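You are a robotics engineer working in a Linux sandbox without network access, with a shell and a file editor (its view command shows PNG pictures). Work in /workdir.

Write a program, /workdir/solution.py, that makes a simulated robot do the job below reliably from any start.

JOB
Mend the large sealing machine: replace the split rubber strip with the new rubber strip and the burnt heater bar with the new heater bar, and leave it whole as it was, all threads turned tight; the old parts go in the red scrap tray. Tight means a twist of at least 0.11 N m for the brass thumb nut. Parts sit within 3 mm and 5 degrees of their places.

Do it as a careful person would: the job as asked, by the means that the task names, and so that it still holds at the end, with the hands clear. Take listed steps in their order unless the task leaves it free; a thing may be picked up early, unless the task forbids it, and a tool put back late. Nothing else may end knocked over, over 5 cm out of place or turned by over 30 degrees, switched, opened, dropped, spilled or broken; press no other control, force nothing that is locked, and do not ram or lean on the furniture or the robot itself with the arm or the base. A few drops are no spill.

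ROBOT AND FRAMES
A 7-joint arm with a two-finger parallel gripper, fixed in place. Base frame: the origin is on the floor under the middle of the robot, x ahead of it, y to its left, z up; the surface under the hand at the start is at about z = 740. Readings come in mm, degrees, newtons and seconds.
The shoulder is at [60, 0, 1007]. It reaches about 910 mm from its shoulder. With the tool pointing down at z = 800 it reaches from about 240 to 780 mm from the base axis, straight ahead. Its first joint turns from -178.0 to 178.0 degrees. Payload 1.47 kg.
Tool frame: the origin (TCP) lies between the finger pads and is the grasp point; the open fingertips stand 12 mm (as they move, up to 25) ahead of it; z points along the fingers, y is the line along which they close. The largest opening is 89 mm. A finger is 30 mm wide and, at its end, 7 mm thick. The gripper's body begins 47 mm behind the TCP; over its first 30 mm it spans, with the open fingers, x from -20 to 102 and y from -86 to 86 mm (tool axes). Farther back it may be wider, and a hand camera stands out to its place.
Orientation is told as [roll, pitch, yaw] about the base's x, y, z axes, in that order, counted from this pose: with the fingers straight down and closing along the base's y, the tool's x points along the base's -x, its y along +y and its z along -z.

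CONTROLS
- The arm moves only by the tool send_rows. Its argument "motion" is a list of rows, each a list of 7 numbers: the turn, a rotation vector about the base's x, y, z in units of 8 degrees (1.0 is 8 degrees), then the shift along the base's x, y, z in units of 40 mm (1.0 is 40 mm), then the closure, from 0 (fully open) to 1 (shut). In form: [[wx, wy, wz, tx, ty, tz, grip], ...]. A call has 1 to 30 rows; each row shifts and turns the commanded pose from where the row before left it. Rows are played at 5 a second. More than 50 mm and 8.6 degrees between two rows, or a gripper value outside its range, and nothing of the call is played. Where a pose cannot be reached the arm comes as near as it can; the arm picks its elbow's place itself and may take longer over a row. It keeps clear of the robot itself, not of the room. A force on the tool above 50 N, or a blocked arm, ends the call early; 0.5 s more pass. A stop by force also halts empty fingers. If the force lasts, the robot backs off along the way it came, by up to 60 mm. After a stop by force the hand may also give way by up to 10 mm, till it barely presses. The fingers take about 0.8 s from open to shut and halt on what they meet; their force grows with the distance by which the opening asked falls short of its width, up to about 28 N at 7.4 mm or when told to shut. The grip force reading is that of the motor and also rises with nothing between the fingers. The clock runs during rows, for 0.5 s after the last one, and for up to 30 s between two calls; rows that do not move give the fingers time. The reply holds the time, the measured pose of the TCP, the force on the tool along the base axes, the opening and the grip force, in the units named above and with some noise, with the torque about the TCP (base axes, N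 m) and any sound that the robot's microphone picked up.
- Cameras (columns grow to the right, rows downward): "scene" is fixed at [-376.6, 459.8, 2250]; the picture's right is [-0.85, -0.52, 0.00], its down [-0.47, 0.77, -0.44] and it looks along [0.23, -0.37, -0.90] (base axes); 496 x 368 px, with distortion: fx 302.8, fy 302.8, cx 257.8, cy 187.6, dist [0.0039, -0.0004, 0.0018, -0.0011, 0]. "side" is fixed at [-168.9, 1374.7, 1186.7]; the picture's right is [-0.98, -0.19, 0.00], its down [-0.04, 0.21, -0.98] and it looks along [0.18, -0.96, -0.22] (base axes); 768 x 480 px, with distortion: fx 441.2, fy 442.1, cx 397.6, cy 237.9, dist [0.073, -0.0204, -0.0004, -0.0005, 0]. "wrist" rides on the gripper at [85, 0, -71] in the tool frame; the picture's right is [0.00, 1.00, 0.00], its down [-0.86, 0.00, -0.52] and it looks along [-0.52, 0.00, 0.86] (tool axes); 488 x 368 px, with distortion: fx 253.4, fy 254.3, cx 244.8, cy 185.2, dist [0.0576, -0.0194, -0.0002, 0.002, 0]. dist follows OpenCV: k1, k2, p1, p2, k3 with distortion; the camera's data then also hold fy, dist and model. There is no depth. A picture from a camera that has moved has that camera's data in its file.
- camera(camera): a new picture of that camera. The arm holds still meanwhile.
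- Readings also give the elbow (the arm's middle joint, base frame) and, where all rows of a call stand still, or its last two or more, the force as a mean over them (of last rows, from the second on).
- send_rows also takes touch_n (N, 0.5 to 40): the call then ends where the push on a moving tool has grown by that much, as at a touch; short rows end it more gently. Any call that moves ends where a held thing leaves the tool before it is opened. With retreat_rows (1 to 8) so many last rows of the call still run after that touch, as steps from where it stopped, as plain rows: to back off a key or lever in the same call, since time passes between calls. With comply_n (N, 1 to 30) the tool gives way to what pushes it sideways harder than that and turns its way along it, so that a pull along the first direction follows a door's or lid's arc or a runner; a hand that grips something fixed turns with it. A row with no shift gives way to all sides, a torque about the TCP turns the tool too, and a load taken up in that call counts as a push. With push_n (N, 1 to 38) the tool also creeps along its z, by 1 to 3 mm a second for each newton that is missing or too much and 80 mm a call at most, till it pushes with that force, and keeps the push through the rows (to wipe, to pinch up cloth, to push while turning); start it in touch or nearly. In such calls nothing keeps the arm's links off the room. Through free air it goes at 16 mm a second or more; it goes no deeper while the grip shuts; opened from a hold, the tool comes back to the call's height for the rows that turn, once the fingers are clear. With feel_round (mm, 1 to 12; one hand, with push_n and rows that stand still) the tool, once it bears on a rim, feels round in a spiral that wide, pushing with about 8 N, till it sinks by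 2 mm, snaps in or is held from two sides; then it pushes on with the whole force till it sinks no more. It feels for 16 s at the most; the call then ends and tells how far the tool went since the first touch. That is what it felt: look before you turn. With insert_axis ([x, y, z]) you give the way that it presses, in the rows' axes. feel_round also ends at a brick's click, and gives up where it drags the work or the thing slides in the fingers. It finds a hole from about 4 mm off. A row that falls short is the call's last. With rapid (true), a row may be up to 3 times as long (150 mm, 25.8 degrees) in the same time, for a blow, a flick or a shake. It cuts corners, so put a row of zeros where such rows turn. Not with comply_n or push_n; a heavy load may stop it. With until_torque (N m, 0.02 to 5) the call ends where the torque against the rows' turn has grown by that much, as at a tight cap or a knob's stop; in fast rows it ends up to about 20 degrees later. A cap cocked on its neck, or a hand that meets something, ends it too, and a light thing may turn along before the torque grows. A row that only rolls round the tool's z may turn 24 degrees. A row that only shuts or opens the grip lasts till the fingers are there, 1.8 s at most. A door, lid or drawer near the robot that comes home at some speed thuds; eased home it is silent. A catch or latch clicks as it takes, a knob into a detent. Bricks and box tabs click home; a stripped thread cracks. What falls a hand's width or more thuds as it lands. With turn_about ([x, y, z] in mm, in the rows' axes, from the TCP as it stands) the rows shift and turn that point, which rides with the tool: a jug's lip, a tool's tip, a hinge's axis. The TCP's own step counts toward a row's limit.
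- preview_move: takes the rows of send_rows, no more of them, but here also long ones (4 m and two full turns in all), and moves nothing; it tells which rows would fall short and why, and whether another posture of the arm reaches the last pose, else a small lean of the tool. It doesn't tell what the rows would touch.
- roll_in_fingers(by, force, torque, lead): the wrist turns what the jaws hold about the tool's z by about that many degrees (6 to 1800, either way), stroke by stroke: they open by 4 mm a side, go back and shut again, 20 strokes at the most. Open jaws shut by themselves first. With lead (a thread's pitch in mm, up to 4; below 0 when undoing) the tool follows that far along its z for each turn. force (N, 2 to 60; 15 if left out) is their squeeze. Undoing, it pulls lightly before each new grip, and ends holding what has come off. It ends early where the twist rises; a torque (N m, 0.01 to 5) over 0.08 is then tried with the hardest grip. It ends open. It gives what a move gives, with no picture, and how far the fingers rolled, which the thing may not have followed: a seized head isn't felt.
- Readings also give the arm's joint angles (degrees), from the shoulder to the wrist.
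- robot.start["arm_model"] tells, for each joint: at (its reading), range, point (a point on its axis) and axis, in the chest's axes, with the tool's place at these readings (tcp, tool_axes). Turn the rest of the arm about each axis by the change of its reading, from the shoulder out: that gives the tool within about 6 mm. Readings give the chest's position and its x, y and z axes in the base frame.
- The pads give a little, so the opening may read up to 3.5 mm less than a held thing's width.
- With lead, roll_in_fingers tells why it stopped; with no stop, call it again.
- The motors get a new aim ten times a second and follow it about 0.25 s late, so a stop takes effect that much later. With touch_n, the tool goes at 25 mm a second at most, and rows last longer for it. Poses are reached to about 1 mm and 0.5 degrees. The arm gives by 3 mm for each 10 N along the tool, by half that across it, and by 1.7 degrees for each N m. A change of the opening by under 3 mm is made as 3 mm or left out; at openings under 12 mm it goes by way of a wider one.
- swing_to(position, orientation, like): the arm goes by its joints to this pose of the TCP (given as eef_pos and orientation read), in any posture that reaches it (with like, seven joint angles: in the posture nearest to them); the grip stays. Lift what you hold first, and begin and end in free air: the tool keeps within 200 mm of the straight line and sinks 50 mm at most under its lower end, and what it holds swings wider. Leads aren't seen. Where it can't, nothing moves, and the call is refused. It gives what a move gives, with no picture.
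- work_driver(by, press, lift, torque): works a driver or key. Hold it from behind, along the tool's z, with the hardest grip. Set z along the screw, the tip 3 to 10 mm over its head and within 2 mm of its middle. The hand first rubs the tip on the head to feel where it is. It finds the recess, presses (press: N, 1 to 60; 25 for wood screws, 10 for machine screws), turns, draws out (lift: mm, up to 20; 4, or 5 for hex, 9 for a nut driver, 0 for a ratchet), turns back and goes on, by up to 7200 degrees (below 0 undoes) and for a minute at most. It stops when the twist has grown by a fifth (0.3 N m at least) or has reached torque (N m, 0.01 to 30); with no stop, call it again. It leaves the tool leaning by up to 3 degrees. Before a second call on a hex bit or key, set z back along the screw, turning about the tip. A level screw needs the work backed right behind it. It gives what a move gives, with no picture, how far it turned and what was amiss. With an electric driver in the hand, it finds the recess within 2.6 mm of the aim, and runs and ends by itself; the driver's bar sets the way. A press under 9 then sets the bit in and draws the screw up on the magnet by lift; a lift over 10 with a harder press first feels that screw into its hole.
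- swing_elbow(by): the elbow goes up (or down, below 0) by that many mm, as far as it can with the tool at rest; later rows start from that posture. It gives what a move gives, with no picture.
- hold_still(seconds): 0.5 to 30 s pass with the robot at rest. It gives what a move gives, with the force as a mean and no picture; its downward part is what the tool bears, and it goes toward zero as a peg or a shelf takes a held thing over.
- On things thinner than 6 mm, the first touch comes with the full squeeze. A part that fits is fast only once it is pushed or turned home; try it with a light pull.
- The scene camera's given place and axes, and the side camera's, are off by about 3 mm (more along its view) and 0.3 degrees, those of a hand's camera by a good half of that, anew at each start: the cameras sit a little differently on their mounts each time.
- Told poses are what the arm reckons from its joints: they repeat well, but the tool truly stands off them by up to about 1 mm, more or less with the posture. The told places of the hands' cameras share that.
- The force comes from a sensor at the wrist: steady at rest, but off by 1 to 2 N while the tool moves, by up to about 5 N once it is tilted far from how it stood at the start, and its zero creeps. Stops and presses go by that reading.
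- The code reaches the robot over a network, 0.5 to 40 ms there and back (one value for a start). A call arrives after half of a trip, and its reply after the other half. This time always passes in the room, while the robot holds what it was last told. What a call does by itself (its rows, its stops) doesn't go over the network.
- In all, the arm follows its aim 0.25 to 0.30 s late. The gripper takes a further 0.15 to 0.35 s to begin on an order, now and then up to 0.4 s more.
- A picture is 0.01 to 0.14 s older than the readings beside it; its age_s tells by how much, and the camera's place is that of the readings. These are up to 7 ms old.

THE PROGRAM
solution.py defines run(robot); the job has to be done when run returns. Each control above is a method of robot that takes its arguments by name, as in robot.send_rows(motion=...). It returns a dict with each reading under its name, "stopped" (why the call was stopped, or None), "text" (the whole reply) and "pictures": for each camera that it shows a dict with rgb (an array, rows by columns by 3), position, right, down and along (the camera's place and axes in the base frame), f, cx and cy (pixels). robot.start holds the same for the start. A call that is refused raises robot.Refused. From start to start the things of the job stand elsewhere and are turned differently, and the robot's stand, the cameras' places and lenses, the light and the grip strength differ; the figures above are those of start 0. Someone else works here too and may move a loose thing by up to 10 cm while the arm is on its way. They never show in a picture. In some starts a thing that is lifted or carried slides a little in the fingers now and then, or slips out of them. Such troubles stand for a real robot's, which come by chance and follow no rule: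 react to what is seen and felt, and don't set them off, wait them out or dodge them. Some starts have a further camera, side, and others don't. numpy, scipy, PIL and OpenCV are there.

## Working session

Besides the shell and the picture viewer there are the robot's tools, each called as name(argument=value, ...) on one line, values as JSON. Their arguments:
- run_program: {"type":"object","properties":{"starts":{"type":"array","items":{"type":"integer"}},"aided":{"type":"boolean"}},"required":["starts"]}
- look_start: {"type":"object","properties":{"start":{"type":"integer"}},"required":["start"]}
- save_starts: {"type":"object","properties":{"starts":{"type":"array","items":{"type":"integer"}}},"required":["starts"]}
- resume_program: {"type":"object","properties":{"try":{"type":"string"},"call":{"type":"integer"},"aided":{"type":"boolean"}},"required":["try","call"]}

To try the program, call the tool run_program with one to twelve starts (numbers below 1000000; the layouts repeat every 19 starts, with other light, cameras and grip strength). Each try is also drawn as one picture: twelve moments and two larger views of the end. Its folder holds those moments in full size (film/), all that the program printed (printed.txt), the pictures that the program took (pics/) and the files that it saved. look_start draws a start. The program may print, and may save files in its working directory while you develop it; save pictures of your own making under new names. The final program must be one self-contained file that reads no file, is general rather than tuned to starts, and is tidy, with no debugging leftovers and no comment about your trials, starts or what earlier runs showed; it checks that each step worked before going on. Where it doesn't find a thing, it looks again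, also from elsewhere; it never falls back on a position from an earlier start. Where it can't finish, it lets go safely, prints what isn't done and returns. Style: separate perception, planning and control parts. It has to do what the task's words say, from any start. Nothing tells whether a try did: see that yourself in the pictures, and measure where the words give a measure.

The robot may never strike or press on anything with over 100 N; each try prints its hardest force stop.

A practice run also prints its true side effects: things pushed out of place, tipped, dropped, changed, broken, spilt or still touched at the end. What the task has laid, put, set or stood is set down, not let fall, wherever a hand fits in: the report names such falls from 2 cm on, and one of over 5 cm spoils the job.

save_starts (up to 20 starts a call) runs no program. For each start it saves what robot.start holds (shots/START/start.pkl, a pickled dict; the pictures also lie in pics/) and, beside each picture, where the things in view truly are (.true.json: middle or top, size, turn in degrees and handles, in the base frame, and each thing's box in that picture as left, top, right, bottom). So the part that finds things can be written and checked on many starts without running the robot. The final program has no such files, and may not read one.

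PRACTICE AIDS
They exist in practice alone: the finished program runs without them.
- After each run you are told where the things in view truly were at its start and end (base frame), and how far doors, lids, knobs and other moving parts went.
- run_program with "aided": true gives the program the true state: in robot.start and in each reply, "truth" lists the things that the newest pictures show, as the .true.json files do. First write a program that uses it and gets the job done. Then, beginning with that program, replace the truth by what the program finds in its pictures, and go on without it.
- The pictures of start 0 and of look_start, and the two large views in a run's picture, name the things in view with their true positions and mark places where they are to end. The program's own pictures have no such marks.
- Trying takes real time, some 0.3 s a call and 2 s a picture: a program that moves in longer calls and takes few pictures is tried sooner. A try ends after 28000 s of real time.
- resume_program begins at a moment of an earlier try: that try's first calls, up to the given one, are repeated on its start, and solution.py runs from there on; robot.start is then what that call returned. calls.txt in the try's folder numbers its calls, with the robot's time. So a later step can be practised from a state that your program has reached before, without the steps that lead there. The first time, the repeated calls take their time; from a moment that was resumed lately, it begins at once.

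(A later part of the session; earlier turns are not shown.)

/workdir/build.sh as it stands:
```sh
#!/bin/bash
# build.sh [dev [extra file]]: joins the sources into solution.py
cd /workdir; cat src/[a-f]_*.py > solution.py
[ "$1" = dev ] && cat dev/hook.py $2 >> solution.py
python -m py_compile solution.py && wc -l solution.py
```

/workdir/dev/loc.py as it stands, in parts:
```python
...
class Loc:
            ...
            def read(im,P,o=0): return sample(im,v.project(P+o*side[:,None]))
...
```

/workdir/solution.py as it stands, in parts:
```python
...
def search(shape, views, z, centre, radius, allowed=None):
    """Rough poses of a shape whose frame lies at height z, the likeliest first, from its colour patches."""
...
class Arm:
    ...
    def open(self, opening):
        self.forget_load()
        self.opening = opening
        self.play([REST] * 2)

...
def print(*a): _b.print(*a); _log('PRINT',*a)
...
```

resume_program(try="043_start143", call=110, aided=true)

```text
start 143: the program ran to its end; ended at 440 s after 114 calls; force stops 0; side effects: none; picture: runs/044_start143/film.png
truly, at the start (base frame, mm): large vacuum sealer middle [431.0, 241.0, 758.0], turned -94.0 degrees; new heater bar middle [608.0, 210.0, 746.0], turned -93.0 degrees; brass thumb nut middle [412.0, 365.0, 773.0], turned -94.0 degrees; brass thumb nut middle [394.0, 122.0, 773.0], turned -94.0 degrees; foam ring middle [445.0, 240.0, 768.0], turned -94.0 degrees; foam ring middle [521.0, 234.0, 768.0], turned -94.0 degrees; new rubber strip middle [648.0, 215.0, 747.0], turned -90.0 degrees; split rubber strip middle [563.0, 231.0, 767.0], turned -94.0 degrees; burnt heater bar middle [403.0, 243.0, 767.0], turned -94.0 degrees; scrap top [481.0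, -88.0, 744.0], turned -74.0 degrees; large sealer lid middle [534.0, 233.0, 752.0], turned to 180.0 degrees (shut 0.0, open 180.0); white card box lid flap middle [463.0, 469.0, 741.0], turned to 0.0 degrees (shut 90.0, open 0.0); white card box right lid wing middle [372.0, 548.0, 741.0], turned to 0.0 degrees (shut 90.0, open 0.0); white card box lid middle [463.0, 550.0, 741.0], turned to 0.0 degrees (shut 90.0, open 0.0); white card box right back ear middle [363.0, 637.0, 741.0], turned to 0.0 degrees (shut 90.0, open 0.0)
truly, at the end (base frame, mm): large vacuum sealer middle [431.0, 241.0, 758.0], turned -94.0 degrees; new heater bar middle [608.0, 210.0, 746.0], turned -93.0 degrees; brass thumb nut middle [412.0, 365.0, 773.0], turned -94.0 degrees; brass thumb nut middle [394.0, 122.0, 773.0], turned -94.0 degrees; foam ring middle [445.0, 240.0, 768.0], turned -94.0 degrees; foam ring middle [521.0, 234.0, 768.0], turned -94.0 degrees; new rubber strip middle [563.0, 231.0, 767.0], turned -94.0 degrees; split rubber strip middle [475.0, -63.0, 751.0], turned -164.0 degrees; burnt heater bar middle [403.0, 243.0, 767.0], turned -94.0 degrees; scrap top [482.0, -88.0, 744.0], turned -74.0 degrees; large sealer lid middle [534.0, 233.0, 752.0], turned to 180.0 degrees (shut 0.0, open 180.0); white card box lid flap middle [463.0, 469.0, 741.0], turned to 0.0 degrees (shut 90.0, open 0.0); red scrap tray middle [482.0, -88.0, 751.0], turned -74.0 degrees; leaflet middle [797.0, 143.0, 873.0], turned -98.0 degrees; white card box right lid wing middle [372.0, 548.0, 741.0], turned to 0.0 degrees (shut 90.0, open 0.0); white card box lid middle [463.0, 550.0, 741.0], turned to 0.0 degrees (shut 90.0, open 0.0)
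truly, parts that move: large sealer lid turns from 0 (shut) to 180 (open) degrees: 180 at the start, 180 to 180 on the way, 180 at the end; white card box lid flap turns from 90 (shut) to 0 (open) degrees: 0 at the start, 0 to 0 on the way, 0 at the end; white card box right lid wing turns from 90 (shut) to 0 (open) degrees: 0 at the start, 0 to 0 on the way, 0 at the end; white card box lid turns from 90 (shut) to 0 (open) degrees: 0 at the start, 0 to 0 on the way, 0 at the end; white card box right back ear turns from 90 (shut) to 0 (open) degrees: 0 at the start, 0 to 0 on the way, 0 at the end; white card box left lid wing turns from 90 (shut) to 0 (open) degrees: 0 at the start, 0 to 0 on the way, 0 at the end; white card box back wall turns from 90 (shut) to 0 (open) degrees: -0 at the start, -0 to -0 on the way, -0 at the end; white card box left back ear turns from 90 (shut) to 0 (open) degrees: 0 at the start, 0 to 0 on the way, 0 at the end
Trouble: the new strip was hemmed in.
```

```bash
cd /workdir && ./build.sh && awk 'length>120{print FILENAME": "FNR}' solution.py; python - <<'E'
import ast,re,collections
s=open('solution.py').read(); t=ast.parse(s)
names=set()
for n in ast.walk(t):
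    if isinstance(n,(ast.FunctionDef,ast.ClassDef)): names.add(n.name)
    if isinstance(n,(ast.Import,ast.ImportFrom)): names|={a.asname or a.name for a in n.names}
for n in t.body:
    if isinstance(n,ast.Assign):
        for x in ast.walk(n.targets[0]):
            if isinstance(x,ast.Name): names.add(x.id)
print('used once:',[n for n in names if len(re.findall(r'\b'+n+r'\b',s))<2])
for f in ast.walk(t):
    if isinstance(f,ast.FunctionDef):
        st={x.id for x in ast.walk(f) if isinstance(x,ast.Name) and isinstance(x.ctx,ast.Store)}|{a.arg for a in f.args.args}
        ld={x.id for x in ast.walk(f) if isinstance(x,ast.Name) and isinstance(x.ctx,ast.Load)}
        u=st-ld-{'_','self'}
        if u: print(f.name,u)
print([l for l in s.splitlines() if re.search(r'truth|open\(["\']|pickle|imwrite|start \d|trial|sleep',l)])
E
cp -r src dev/src_044; md5sum solution.py
```

```text
1807 solution.py
used once: ['run']
[]
8e7b922fb6a692725a7f1a3a4a6f0c50  solution.py
```

run_program(starts=[152,153,154,155,156,157,158], aided=false)

```text
start 152: the program ran to its end; ended at 926 s after 522 calls; force stops 0; side effects: none; picture: runs/045_start152/film.png
truly, at the start (base frame, mm): large vacuum sealer middle [469.0, 267.0, 758.0], turned -89.0 degrees; new heater bar middle [657.0, 240.0, 746.0], turned -92.0 degrees; brass thumb nut middle [440.0, 388.0, 773.0], turned -89.0 degrees; brass thumb nut middle [443.0, 144.0, 773.0], turned -89.0 degrees; foam ring middle [483.0, 267.0, 768.0], turned -89.0 degrees; foam ring middle [559.0, 268.0, 768.0], turned -89.0 degrees; new rubber strip middle [721.0, 182.0, 747.0], turned -84.0 degrees; split rubber strip middle [601.0, 268.0, 767.0], turned -89.0 degrees; burnt heater bar middle [441.0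, 266.0, 767.0], turned -89.0 degrees; scrap top [605.0, -4.0, 744.0], turned -88.0 degrees; white card box right lid wing middle [422.0, 598.0, 741.0], turned to 0.0 degrees (shut 90.0, open 0.0); white card box lid flap middle [513.0, 519.0, 741.0], turned to 0.0 degrees (shut 90.0, open 0.0)
truly, at the end (base frame, mm): large vacuum sealer middle [470.0, 267.0, 758.0], turned -89.0 degrees; new heater bar middle [442.0, 266.0, 767.0], turned -89.0 degrees; brass thumb nut middle [440.0, 389.0, 773.0], turned -83.0 degrees; brass thumb nut middle [443.0, 145.0, 773.0], turned 31.0 degrees; foam ring middle [484.0, 267.0, 768.0], turned -89.0 degrees; foam ring middle [560.0, 268.0, 768.0], turned -89.0 degrees; new rubber strip middle [602.0, 269.0, 767.0], turned -89.0 degrees; split rubber strip middle [606.0, 22.0, 751.0], turned -177.0 degrees; burnt heater bar middle [606.0, -5.0, 750.0], turned -177.0 degrees; scrap top [606.0, -4.0, 744.0], turned -88.0 degrees; red scrap tray middle [606.0, -4.0, 751.0], turned -88.0 degrees; large sealer lid middle [573.0, 268.0, 752.0], turned to 180.0 degrees (shut 0.0, open 180.0)
truly, parts that move: white card box right lid wing turns from 90 (shut) to 0 (open) degrees: 0 at the start, 0 to 0 on the way, 0 at the end; white card box lid flap turns from 90 (shut) to 0 (open) degrees: 0 at the start, 0 to 0 on the way, 0 at the end; large sealer lid turns from 0 (shut) to 180 (open) degrees: 180 at the start, 180 to 180 on the way, 180 at the end; white card box lid turns from 90 (shut) to 0 (open) degrees: 0 at the start, 0 to 0 on the way, 0 at the end; white card box left lid wing turns from 90 (shut) to 0 (open) degrees: 0 at the start, 0 to 0 on the way, 0 at the end; white card box right back ear turns from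 90 (shut) to 0 (open) degrees: 0 at the start, 0 to 0 on the way, 0 at the end
A nut is tight, at 0.18 N m.
A nut is tight, at 0.18 N m.

start 153: the program ran to its end; ended at 906 s after 528 calls; force stops 0; side effects: none; picture: runs/045_start153/film.png
truly, at the start (base frame, mm): large vacuum sealer middle [512.0, 260.0, 758.0], turned -99.0 degrees; new heater bar middle [708.0, 288.0, 746.0], turned -94.0 degrees; brass thumb nut middle [504.0, 385.0, 773.0], turned -99.0 degrees; brass thumb nut middle [464.0, 144.0, 773.0], turned -99.0 degrees; foam ring middle [526.0, 258.0, 768.0], turned -99.0 degrees; foam ring middle [601.0, 245.0, 768.0], turned -99.0 degrees; new rubber strip middle [758.0, 258.0, 747.0], turned -90.0 degrees; split rubber strip middle [642.0, 238.0, 767.0], turned -99.0 degrees; burnt heater bar middle [484.0, 265.0, 767.0], turned -99.0 degrees; scrap top [606.0, -38.0, 744.0], turned -94.0 degrees; large sealer lid middle [614.0, 243.0, 752.0], turned to 180.0 degrees (shut 0.0, open 180.0); white card box lid flap middle [563.0, 519.0, 741.0], turned to 0.0 degrees (shut 90.0, open 0.0); white card box right lid wing middle [472.0, 598.0, 741.0], turned to 0.0 degrees (shut 90.0, open 0.0); white card box lid middle [563.0, 600.0, 741.0], turned to 0.0 degrees (shut 90.0, open 0.0)
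truly, at the end (base frame, mm): large vacuum sealer middle [512.0, 260.0, 758.0], turned -100.0 degrees; new heater bar middle [484.0, 264.0, 767.0], turned -99.0 degrees; brass thumb nut middle [504.0, 385.0, 773.0], turned 130.0 degrees; brass thumb nut middle [464.0, 144.0, 773.0], turned 36.0 degrees; foam ring middle [525.0, 258.0, 768.0], turned -100.0 degrees; foam ring middle [600.0, 245.0, 768.0], turned -100.0 degrees; new rubber strip middle [642.0, 238.0, 767.0], turned -100.0 degrees; split rubber strip middle [609.0, -10.0, 751.0], turned 176.0 degrees; burnt heater bar middle [607.0, -39.0, 750.0], turned 176.0 degrees; scrap top [606.0, -37.0, 744.0], turned -95.0 degrees; red scrap tray middle [606.0, -37.0, 751.0], turned -95.0 degrees; large sealer lid middle [614.0, 243.0, 752.0], turned to 180.0 degrees (shut 0.0, open 180.0)
truly, parts that move: large sealer lid turns from 0 (shut) to 180 (open) degrees: 180 at the start, 180 to 180 on the way, 180 at the end; white card box lid flap turns from 90 (shut) to 0 (open) degrees: 0 at the start, 0 to 0 on the way, 0 at the end; white card box right lid wing turns from 90 (shut) to 0 (open) degrees: 0 at the start, 0 to 0 on the way, 0 at the end; white card box lid turns from 90 (shut) to 0 (open) degrees: 0 at the start, 0 to 0 on the way, 0 at the end; white card box left lid wing turns from 90 (shut) to 0 (open) degrees: 0 at the start, 0 to 0 on the way, 0 at the end; white card box right back ear turns from 90 (shut) to 0 (open) degrees: 0 at the start, 0 to 0 on the way, 0 at the end
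A nut is tight, at 0.16 N m.
A nut is tight, at 0.18 N m.

start 154: the program ran to its end; ended at 949 s after 520 calls; force stops 0; side effects: none; picture: runs/045_start154/film.png
truly, at the start (base frame, mm): large vacuum sealer middle [333.0, 229.0, 758.0], turned -94.0 degrees; new heater bar middle [593.0, 154.0, 746.0], turned -89.0 degrees; brass thumb nut middle [314.0, 353.0, 773.0], turned -94.0 degrees; brass thumb nut middle [296.0, 109.0, 773.0], turned -94.0 degrees; foam ring middle [347.0, 228.0, 768.0], turned -94.0 degrees; foam ring middle [423.0, 223.0, 768.0], turned -94.0 degrees; new rubber strip middle [534.0, 214.0, 745.0], turned -84.0 degrees; split rubber strip middle [464.0, 220.0, 767.0], turned -94.0 degrees; burnt heater bar middle [305.0, 231.0, 767.0], turned -94.0 degrees; scrap top [443.0, -98.0, 744.0], turned -80.0 degrees; large sealer lid middle [436.0, 222.0, 752.0], turned to 180.0 degrees (shut 0.0, open 180.0); red scrap tray middle [443.0, -98.0, 751.0], turned -80.0 degrees; leaflet middle [749.0, 158.0, 873.0], turned -87.0 degrees; white card box lid flap middle [413.0, 419.0, 741.0], turned to 0.0 degrees (shut 90.0, open 0.0)
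truly, at the end (base frame, mm): large vacuum sealer middle [332.0, 229.0, 758.0], turned -94.0 degrees; new heater bar middle [305.0, 231.0, 767.0], turned -94.0 degrees; brass thumb nut middle [313.0, 353.0, 773.0], turned 64.0 degrees; brass thumb nut middle [295.0, 109.0, 773.0], turned 42.0 degrees; foam ring middle [346.0, 228.0, 768.0], turned -94.0 degrees; foam ring middle [422.0, 222.0, 768.0], turned -94.0 degrees; new rubber strip middle [464.0, 219.0, 767.0], turned 86.0 degrees; split rubber strip middle [438.0, -72.0, 751.0], turned -170.0 degrees; burnt heater bar middle [443.0, -100.0, 750.0], turned -170.0 degrees; scrap top [443.0, -98.0, 744.0], turned -80.0 degrees; red scrap tray middle [443.0, -98.0, 751.0], turned -80.0 degrees; large sealer lid middle [435.0, 221.0, 752.0], turned to 180.0 degrees (shut 0.0, open 180.0); leaflet middle [749.0, 158.0, 873.0], turned -87.0 degrees
truly, parts that move: large sealer lid turns from 0 (shut) to 180 (open) degrees: 180 at the start, 180 to 180 on the way, 180 at the end; white card box lid flap turns from 90 (shut) to 0 (open) degrees: 0 at the start, 0 to 0 on the way, 0 at the end; white card box right lid wing turns from 90 (shut) to 0 (open) degrees: 0 at the start, 0 to 0 on the way, 0 at the end; white card box right back ear turns from 90 (shut) to 0 (open) degrees: 0 at the start, 0 to 0 on the way, 0 at the end; white card box lid turns from 90 (shut) to 0 (open) degrees: 0 at the start, 0 to 0 on the way, 0 at the end; white card box right side turns from 90 (shut) to 0 (open) degrees: 0 at the start, 0 to 0 on the way, 0 at the end; white card box back wall turns from 90 (shut) to 0 (open) degrees: -0 at the start, -0 to -0 on the way, -0 at the end; white card box left lid wing turns from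 90 (shut) to 0 (open) degrees: 0 at the start, 0 to 0 on the way, 0 at the end
A nut is tight, at 0.16 N m.
A nut is tight, at 0.17 N m.

start 155: the program ran to its end; ended at 975 s after 553 calls; force stops 0; side effects: none; picture: runs/045_start155/film.png
truly, at the start (base frame, mm): large vacuum sealer middle [482.0, 327.0, 758.0], turned -96.0 degrees; new heater bar middle [574.0, 105.0, 746.0], turned 175.0 degrees; brass thumb nut middle [468.0, 452.0, 773.0], turned -96.0 degrees; brass thumb nut middle [441.0, 209.0, 773.0], turned -96.0 degrees; foam ring middle [496.0, 326.0, 768.0], turned -96.0 degrees; foam ring middle [572.0, 317.0, 768.0], turned -96.0 degrees; new rubber strip middle [764.0, 300.0, 745.0], turned -107.0 degrees; split rubber strip middle [613.0, 313.0, 767.0], turned -96.0 degrees; burnt heater bar middle [454.0, 330.0, 767.0], turned -96.0 degrees; scrap top [592.0, 10.0, 744.0], turned -92.0 degrees; red scrap tray middle [592.0, 10.0, 751.0], turned -92.0 degrees; large sealer lid middle [585.0, 316.0, 752.0], turned to 180.0 degrees (shut 0.0, open 180.0)
truly, at the end (base frame, mm): large vacuum sealer middle [481.0, 327.0, 758.0], turned -96.0 degrees; new heater bar middle [453.0, 330.0, 767.0], turned -96.0 degrees; brass thumb nut middle [466.0, 451.0, 773.0], turned 9.0 degrees; brass thumb nut middle [441.0, 209.0, 773.0], turned -8.0 degrees; foam ring middle [495.0, 325.0, 768.0], turned -96.0 degrees; foam ring middle [571.0, 317.0, 768.0], turned -96.0 degrees; new rubber strip middle [613.0, 313.0, 767.0], turned 84.0 degrees; split rubber strip middle [594.0, 35.0, 751.0], turned 178.0 degrees; burnt heater bar middle [593.0, 6.0, 750.0], turned 178.0 degrees; scrap top [592.0, 9.0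, 744.0], turned -92.0 degrees; red scrap tray middle [592.0, 9.0, 751.0], turned -92.0 degrees; large sealer lid middle [584.0, 316.0, 752.0], turned to 180.0 degrees (shut 0.0, open 180.0)
truly, parts that move: large sealer lid turns from 0 (shut) to 180 (open) degrees: 180 at the start, 180 to 180 on the way, 180 at the end; white card box lid flap turns from 90 (shut) to 0 (open) degrees: 0 at the start, 0 to 0 on the way, 0 at the end; white card box right lid wing turns from 90 (shut) to 0 (open) degrees: 0 at the start, 0 to 0 on the way, 0 at the end; white card box lid turns from 90 (shut) to 0 (open) degrees: 0 at the start, 0 to 0 on the way, 0 at the end; white card box left lid wing turns from 90 (shut) to 0 (open) degrees: 0 at the start, 0 to 0 on the way, 0 at the end; white card box right back ear turns from 90 (shut) to 0 (open) degrees: 0 at the start, 0 to 0 on the way, 0 at the end
A nut is tight, at 0.20 N m.
A nut is tight, at 0.15 N m.

start 156: the program ran to its end; ended at 878 s after 489 calls; force stops 0; side effects: none; picture: runs/045_start156/film.png
truly, at the start (base frame, mm): large vacuum sealer middle [433.0, 287.0, 758.0], turned -93.0 degrees; new heater bar middle [650.0, 238.0, 746.0], turned -84.0 degrees; brass thumb nut middle [410.0, 410.0, 773.0], turned -93.0 degrees; brass thumb nut middle [399.0, 166.0, 773.0], turned -93.0 degrees; foam ring middle [447.0, 286.0, 768.0], turned -93.0 degrees; foam ring middle [523.0, 283.0, 768.0], turned -93.0 degrees; new rubber strip middle [696.0, 205.0, 747.0], turned -88.0 degrees; split rubber strip middle [564.0, 281.0, 767.0], turned -93.0 degrees; burnt heater bar middle [405.0, 288.0, 767.0], turned -93.0 degrees; scrap top [536.0, -91.0, 744.0], turned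 -80.0 degrees; large sealer lid middle [536.0, 282.0, 752.0], turned to 180.0 degrees (shut 0.0, open 180.0); white card box lid flap middle [513.0, 469.0, 741.0], turned to 0.0 degrees (shut 90.0, open 0.0); white card box right lid wing middle [422.0, 548.0, 741.0], turned to 0.0 degrees (shut 90.0, open 0.0); white card box lid middle [513.0, 550.0, 741.0], turned to 0.0 degrees (shut 90.0, open 0.0); white card box left lid wing middle [604.0, 548.0, 741.0], turned to 0.0 degrees (shut 90.0, open 0.0); green carton middle [683.0, 540.0, 748.0], turned -85.0 degrees
truly, at the end (base frame, mm): large vacuum sealer middle [432.0, 286.0, 758.0], turned -93.0 degrees; new heater bar middle [404.0, 288.0, 767.0], turned -93.0 degrees; brass thumb nut middle [410.0, 410.0, 773.0], turned 125.0 degrees; brass thumb nut middle [398.0, 166.0, 773.0], turned 44.0 degrees; foam ring middle [446.0, 286.0, 768.0], turned -93.0 degrees; foam ring middle [522.0, 282.0, 768.0], turned -93.0 degrees; new rubber strip middle [564.0, 280.0, 767.0], turned -93.0 degrees; split rubber strip middle [532.0, -65.0, 751.0], turned -170.0 degrees; burnt heater bar middle [537.0, -93.0, 750.0], turned -170.0 degrees; scrap top [536.0, -90.0, 744.0], turned -80.0 degrees; red scrap tray middle [536.0, -90.0, 751.0], turned -80.0 degrees; leaflet middle [827.0, 91.0, 873.0], turned -91.0 degrees
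truly, parts that move: large sealer lid turns from 0 (shut) to 180 (open) degrees: 180 at the start, 180 to 180 on the way, 180 at the end; white card box lid flap turns from 90 (shut) to 0 (open) degrees: 0 at the start, 0 to 0 on the way, 0 at the end; white card box right lid wing turns from 90 (shut) to 0 (open) degrees: 0 at the start, 0 to 0 on the way, 0 at the end; white card box lid turns from 90 (shut) to 0 (open) degrees: 0 at the start, 0 to 0 on the way, 0 at the end; white card box left lid wing turns from 90 (shut) to 0 (open) degrees: 0 at the start, 0 to 0 on the way, 0 at the end; white card box right back ear turns from 90 (shut) to 0 (open) degrees: 0 at the start, 0 to 0 on the way, 0 at the end; white card box left back ear turns from 90 (shut) to 0 (open) degrees: 0 at the start, 0 to 0 on the way, 0 at the end
A nut is tight, at 0.20 N m.
A nut is tight, at 0.17 N m.

start 157: the program ran to its end; ended at 930 s after 519 calls; force stops 0; side effects: none; picture: runs/045_start157/film.png
truly, at the start (base frame, mm): large vacuum sealer middle [452.0, 309.0, 758.0], turned -101.0 degrees; new heater bar middle [648.0, 287.0, 746.0], turned -93.0 degrees; brass thumb nut middle [448.0, 435.0, 773.0], turned -101.0 degrees; brass thumb nut middle [401.0, 195.0, 773.0], turned -101.0 degrees; foam ring middle [466.0, 307.0, 768.0], turned -101.0 degrees; foam ring middle [540.0, 292.0, 768.0], turned -101.0 degrees; new rubber strip middle [694.0, 305.0, 747.0], turned -89.0 degrees; split rubber strip middle [581.0, 284.0, 767.0], turned -101.0 degrees; burnt heater bar middle [424.0, 315.0, 767.0], turned -101.0 degrees; scrap top [547.0, -11.0, 744.0], turned -95.0 degrees; red scrap tray middle [547.0, -11.0, 751.0],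 turned -95.0 degrees; large sealer lid middle [553.0, 290.0, 752.0], turned to 180.0 degrees (shut 0.0, open 180.0)
truly, at the end (base frame, mm): large vacuum sealer middle [451.0, 309.0, 758.0], turned -101.0 degrees; new heater bar middle [423.0, 314.0, 767.0], turned -101.0 degrees; brass thumb nut middle [447.0, 434.0, 773.0], turned 51.0 degrees; brass thumb nut middle [400.0, 195.0, 773.0], turned 119.0 degrees; foam ring middle [465.0, 306.0, 768.0], turned -101.0 degrees; foam ring middle [539.0, 292.0, 768.0], turned -101.0 degrees; new rubber strip middle [580.0, 284.0, 767.0], turned -101.0 degrees; split rubber strip middle [551.0, 16.0, 751.0], turned 174.0 degrees; burnt heater bar middle [548.0, -13.0, 750.0], turned 175.0 degrees; scrap top [547.0, -11.0, 744.0], turned -95.0 degrees; red scrap tray middle [547.0, -11.0, 751.0], turned -95.0 degrees; large sealer lid middle [552.0, 289.0, 752.0], turned to 180.0 degrees (shut 0.0, open 180.0)
truly, parts that move: large sealer lid turns from 0 (shut) to 180 (open) degrees: 180 at the start, 180 to 180 on the way, 180 at the end; white card box right lid wing turns from 90 (shut) to 0 (open) degrees: 0 at the start, 0 to 0 on the way, 0 at the end; white card box lid flap turns from 90 (shut) to 0 (open) degrees: 0 at the start, 0 to 0 on the way, 0 at the end; white card box lid turns from 90 (shut) to 0 (open) degrees: 0 at the start, 0 to 0 on the way, 0 at the end; white card box left lid wing turns from 90 (shut) to 0 (open) degrees: 0 at the start, 0 to 0 on the way, 0 at the end; white card box right back ear turns from 90 (shut) to 0 (open) degrees: 0 at the start, 0 to 0 on the way, 0 at the end
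A nut is tight, at 0.17 N m.
A nut is tight, at 0.17 N m.

start 158: the program ran to its end; ended at 868 s after 495 calls; force stops 0; side effects: none; picture: runs/045_start158/film.png
truly, at the start (base frame, mm): large vacuum sealer middle [423.0, 254.0, 758.0], turned -98.0 degrees; new heater bar middle [606.0, 170.0, 746.0], turned -89.0 degrees; brass thumb nut middle [412.0, 379.0, 773.0], turned -98.0 degrees; brass thumb nut middle [378.0, 137.0, 773.0], turned -98.0 degrees; foam ring middle [437.0, 252.0, 768.0], turned -98.0 degrees; foam ring middle [512.0, 241.0, 768.0], turned -98.0 degrees; new rubber strip middle [666.0, 177.0, 747.0], turned -94.0 degrees; split rubber strip middle [554.0, 235.0, 767.0], turned -98.0 degrees; burnt heater bar middle [395.0, 258.0, 767.0], turned -98.0 degrees; scrap top [514.0, -85.0, 744.0], turned -100.0 degrees; large sealer lid middle [525.0, 239.0, 752.0], turned to 180.0 degrees (shut 0.0, open 180.0); white card box lid flap middle [463.0, 469.0, 741.0], turned to 0.0 degrees (shut 90.0, open 0.0); white card box right lid wing middle [372.0, 548.0, 741.0], turned to 0.0 degrees (shut 90.0, open 0.0)
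truly, at the end (base frame, mm): large vacuum sealer middle [422.0, 254.0, 758.0], turned -98.0 degrees; new heater bar middle [395.0, 258.0, 767.0], turned -98.0 degrees; brass thumb nut middle [412.0, 379.0, 773.0], turned 91.0 degrees; brass thumb nut middle [377.0, 137.0, 773.0], turned 16.0 degrees; foam ring middle [436.0, 252.0, 768.0], turned -98.0 degrees; foam ring middle [511.0, 241.0, 768.0], turned -98.0 degrees; new rubber strip middle [553.0, 235.0, 767.0], turned -98.0 degrees; split rubber strip middle [519.0, -58.0, 751.0], turned 170.0 degrees; burnt heater bar middle [513.0, -85.0, 750.0], turned 170.0 degrees; scrap top [514.0, -84.0, 744.0], turned -100.0 degrees; red scrap tray middle [514.0, -84.0, 751.0], turned -100.0 degrees; large sealer lid middle [525.0, 239.0, 752.0], turned to 180.0 degrees (shut 0.0, open 180.0)
truly, parts that move: large sealer lid turns from 0 (shut) to 180 (open) degrees: 180 at the start, 180 to 180 on the way, 180 at the end; white card box lid flap turns from 90 (shut) to 0 (open) degrees: 0 at the start, 0 to 0 on the way, 0 at the end; white card box right lid wing turns from 90 (shut) to 0 (open) degrees: 0 at the start, 0 to 0 on the way, 0 at the end; white card box right back ear turns from 90 (shut) to 0 (open) degrees: 0 at the start, 0 to 0 on the way, 0 at the end; white card box lid turns from 90 (shut) to 0 (open) degrees: 0 at the start, 0 to 0 on the way, 0 at the end; white card box left lid wing turns from 90 (shut) to 0 (open) degrees: 0 at the start, 0 to 0 on the way, 0 at the end; white card box back wall turns from 90 (shut) to 0 (open) degrees: -0 at the start, -0 to -0 on the way, -0 at the end
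A nut is tight, at 0.21 N m.
A nut is tight, at 0.17 N m.
```

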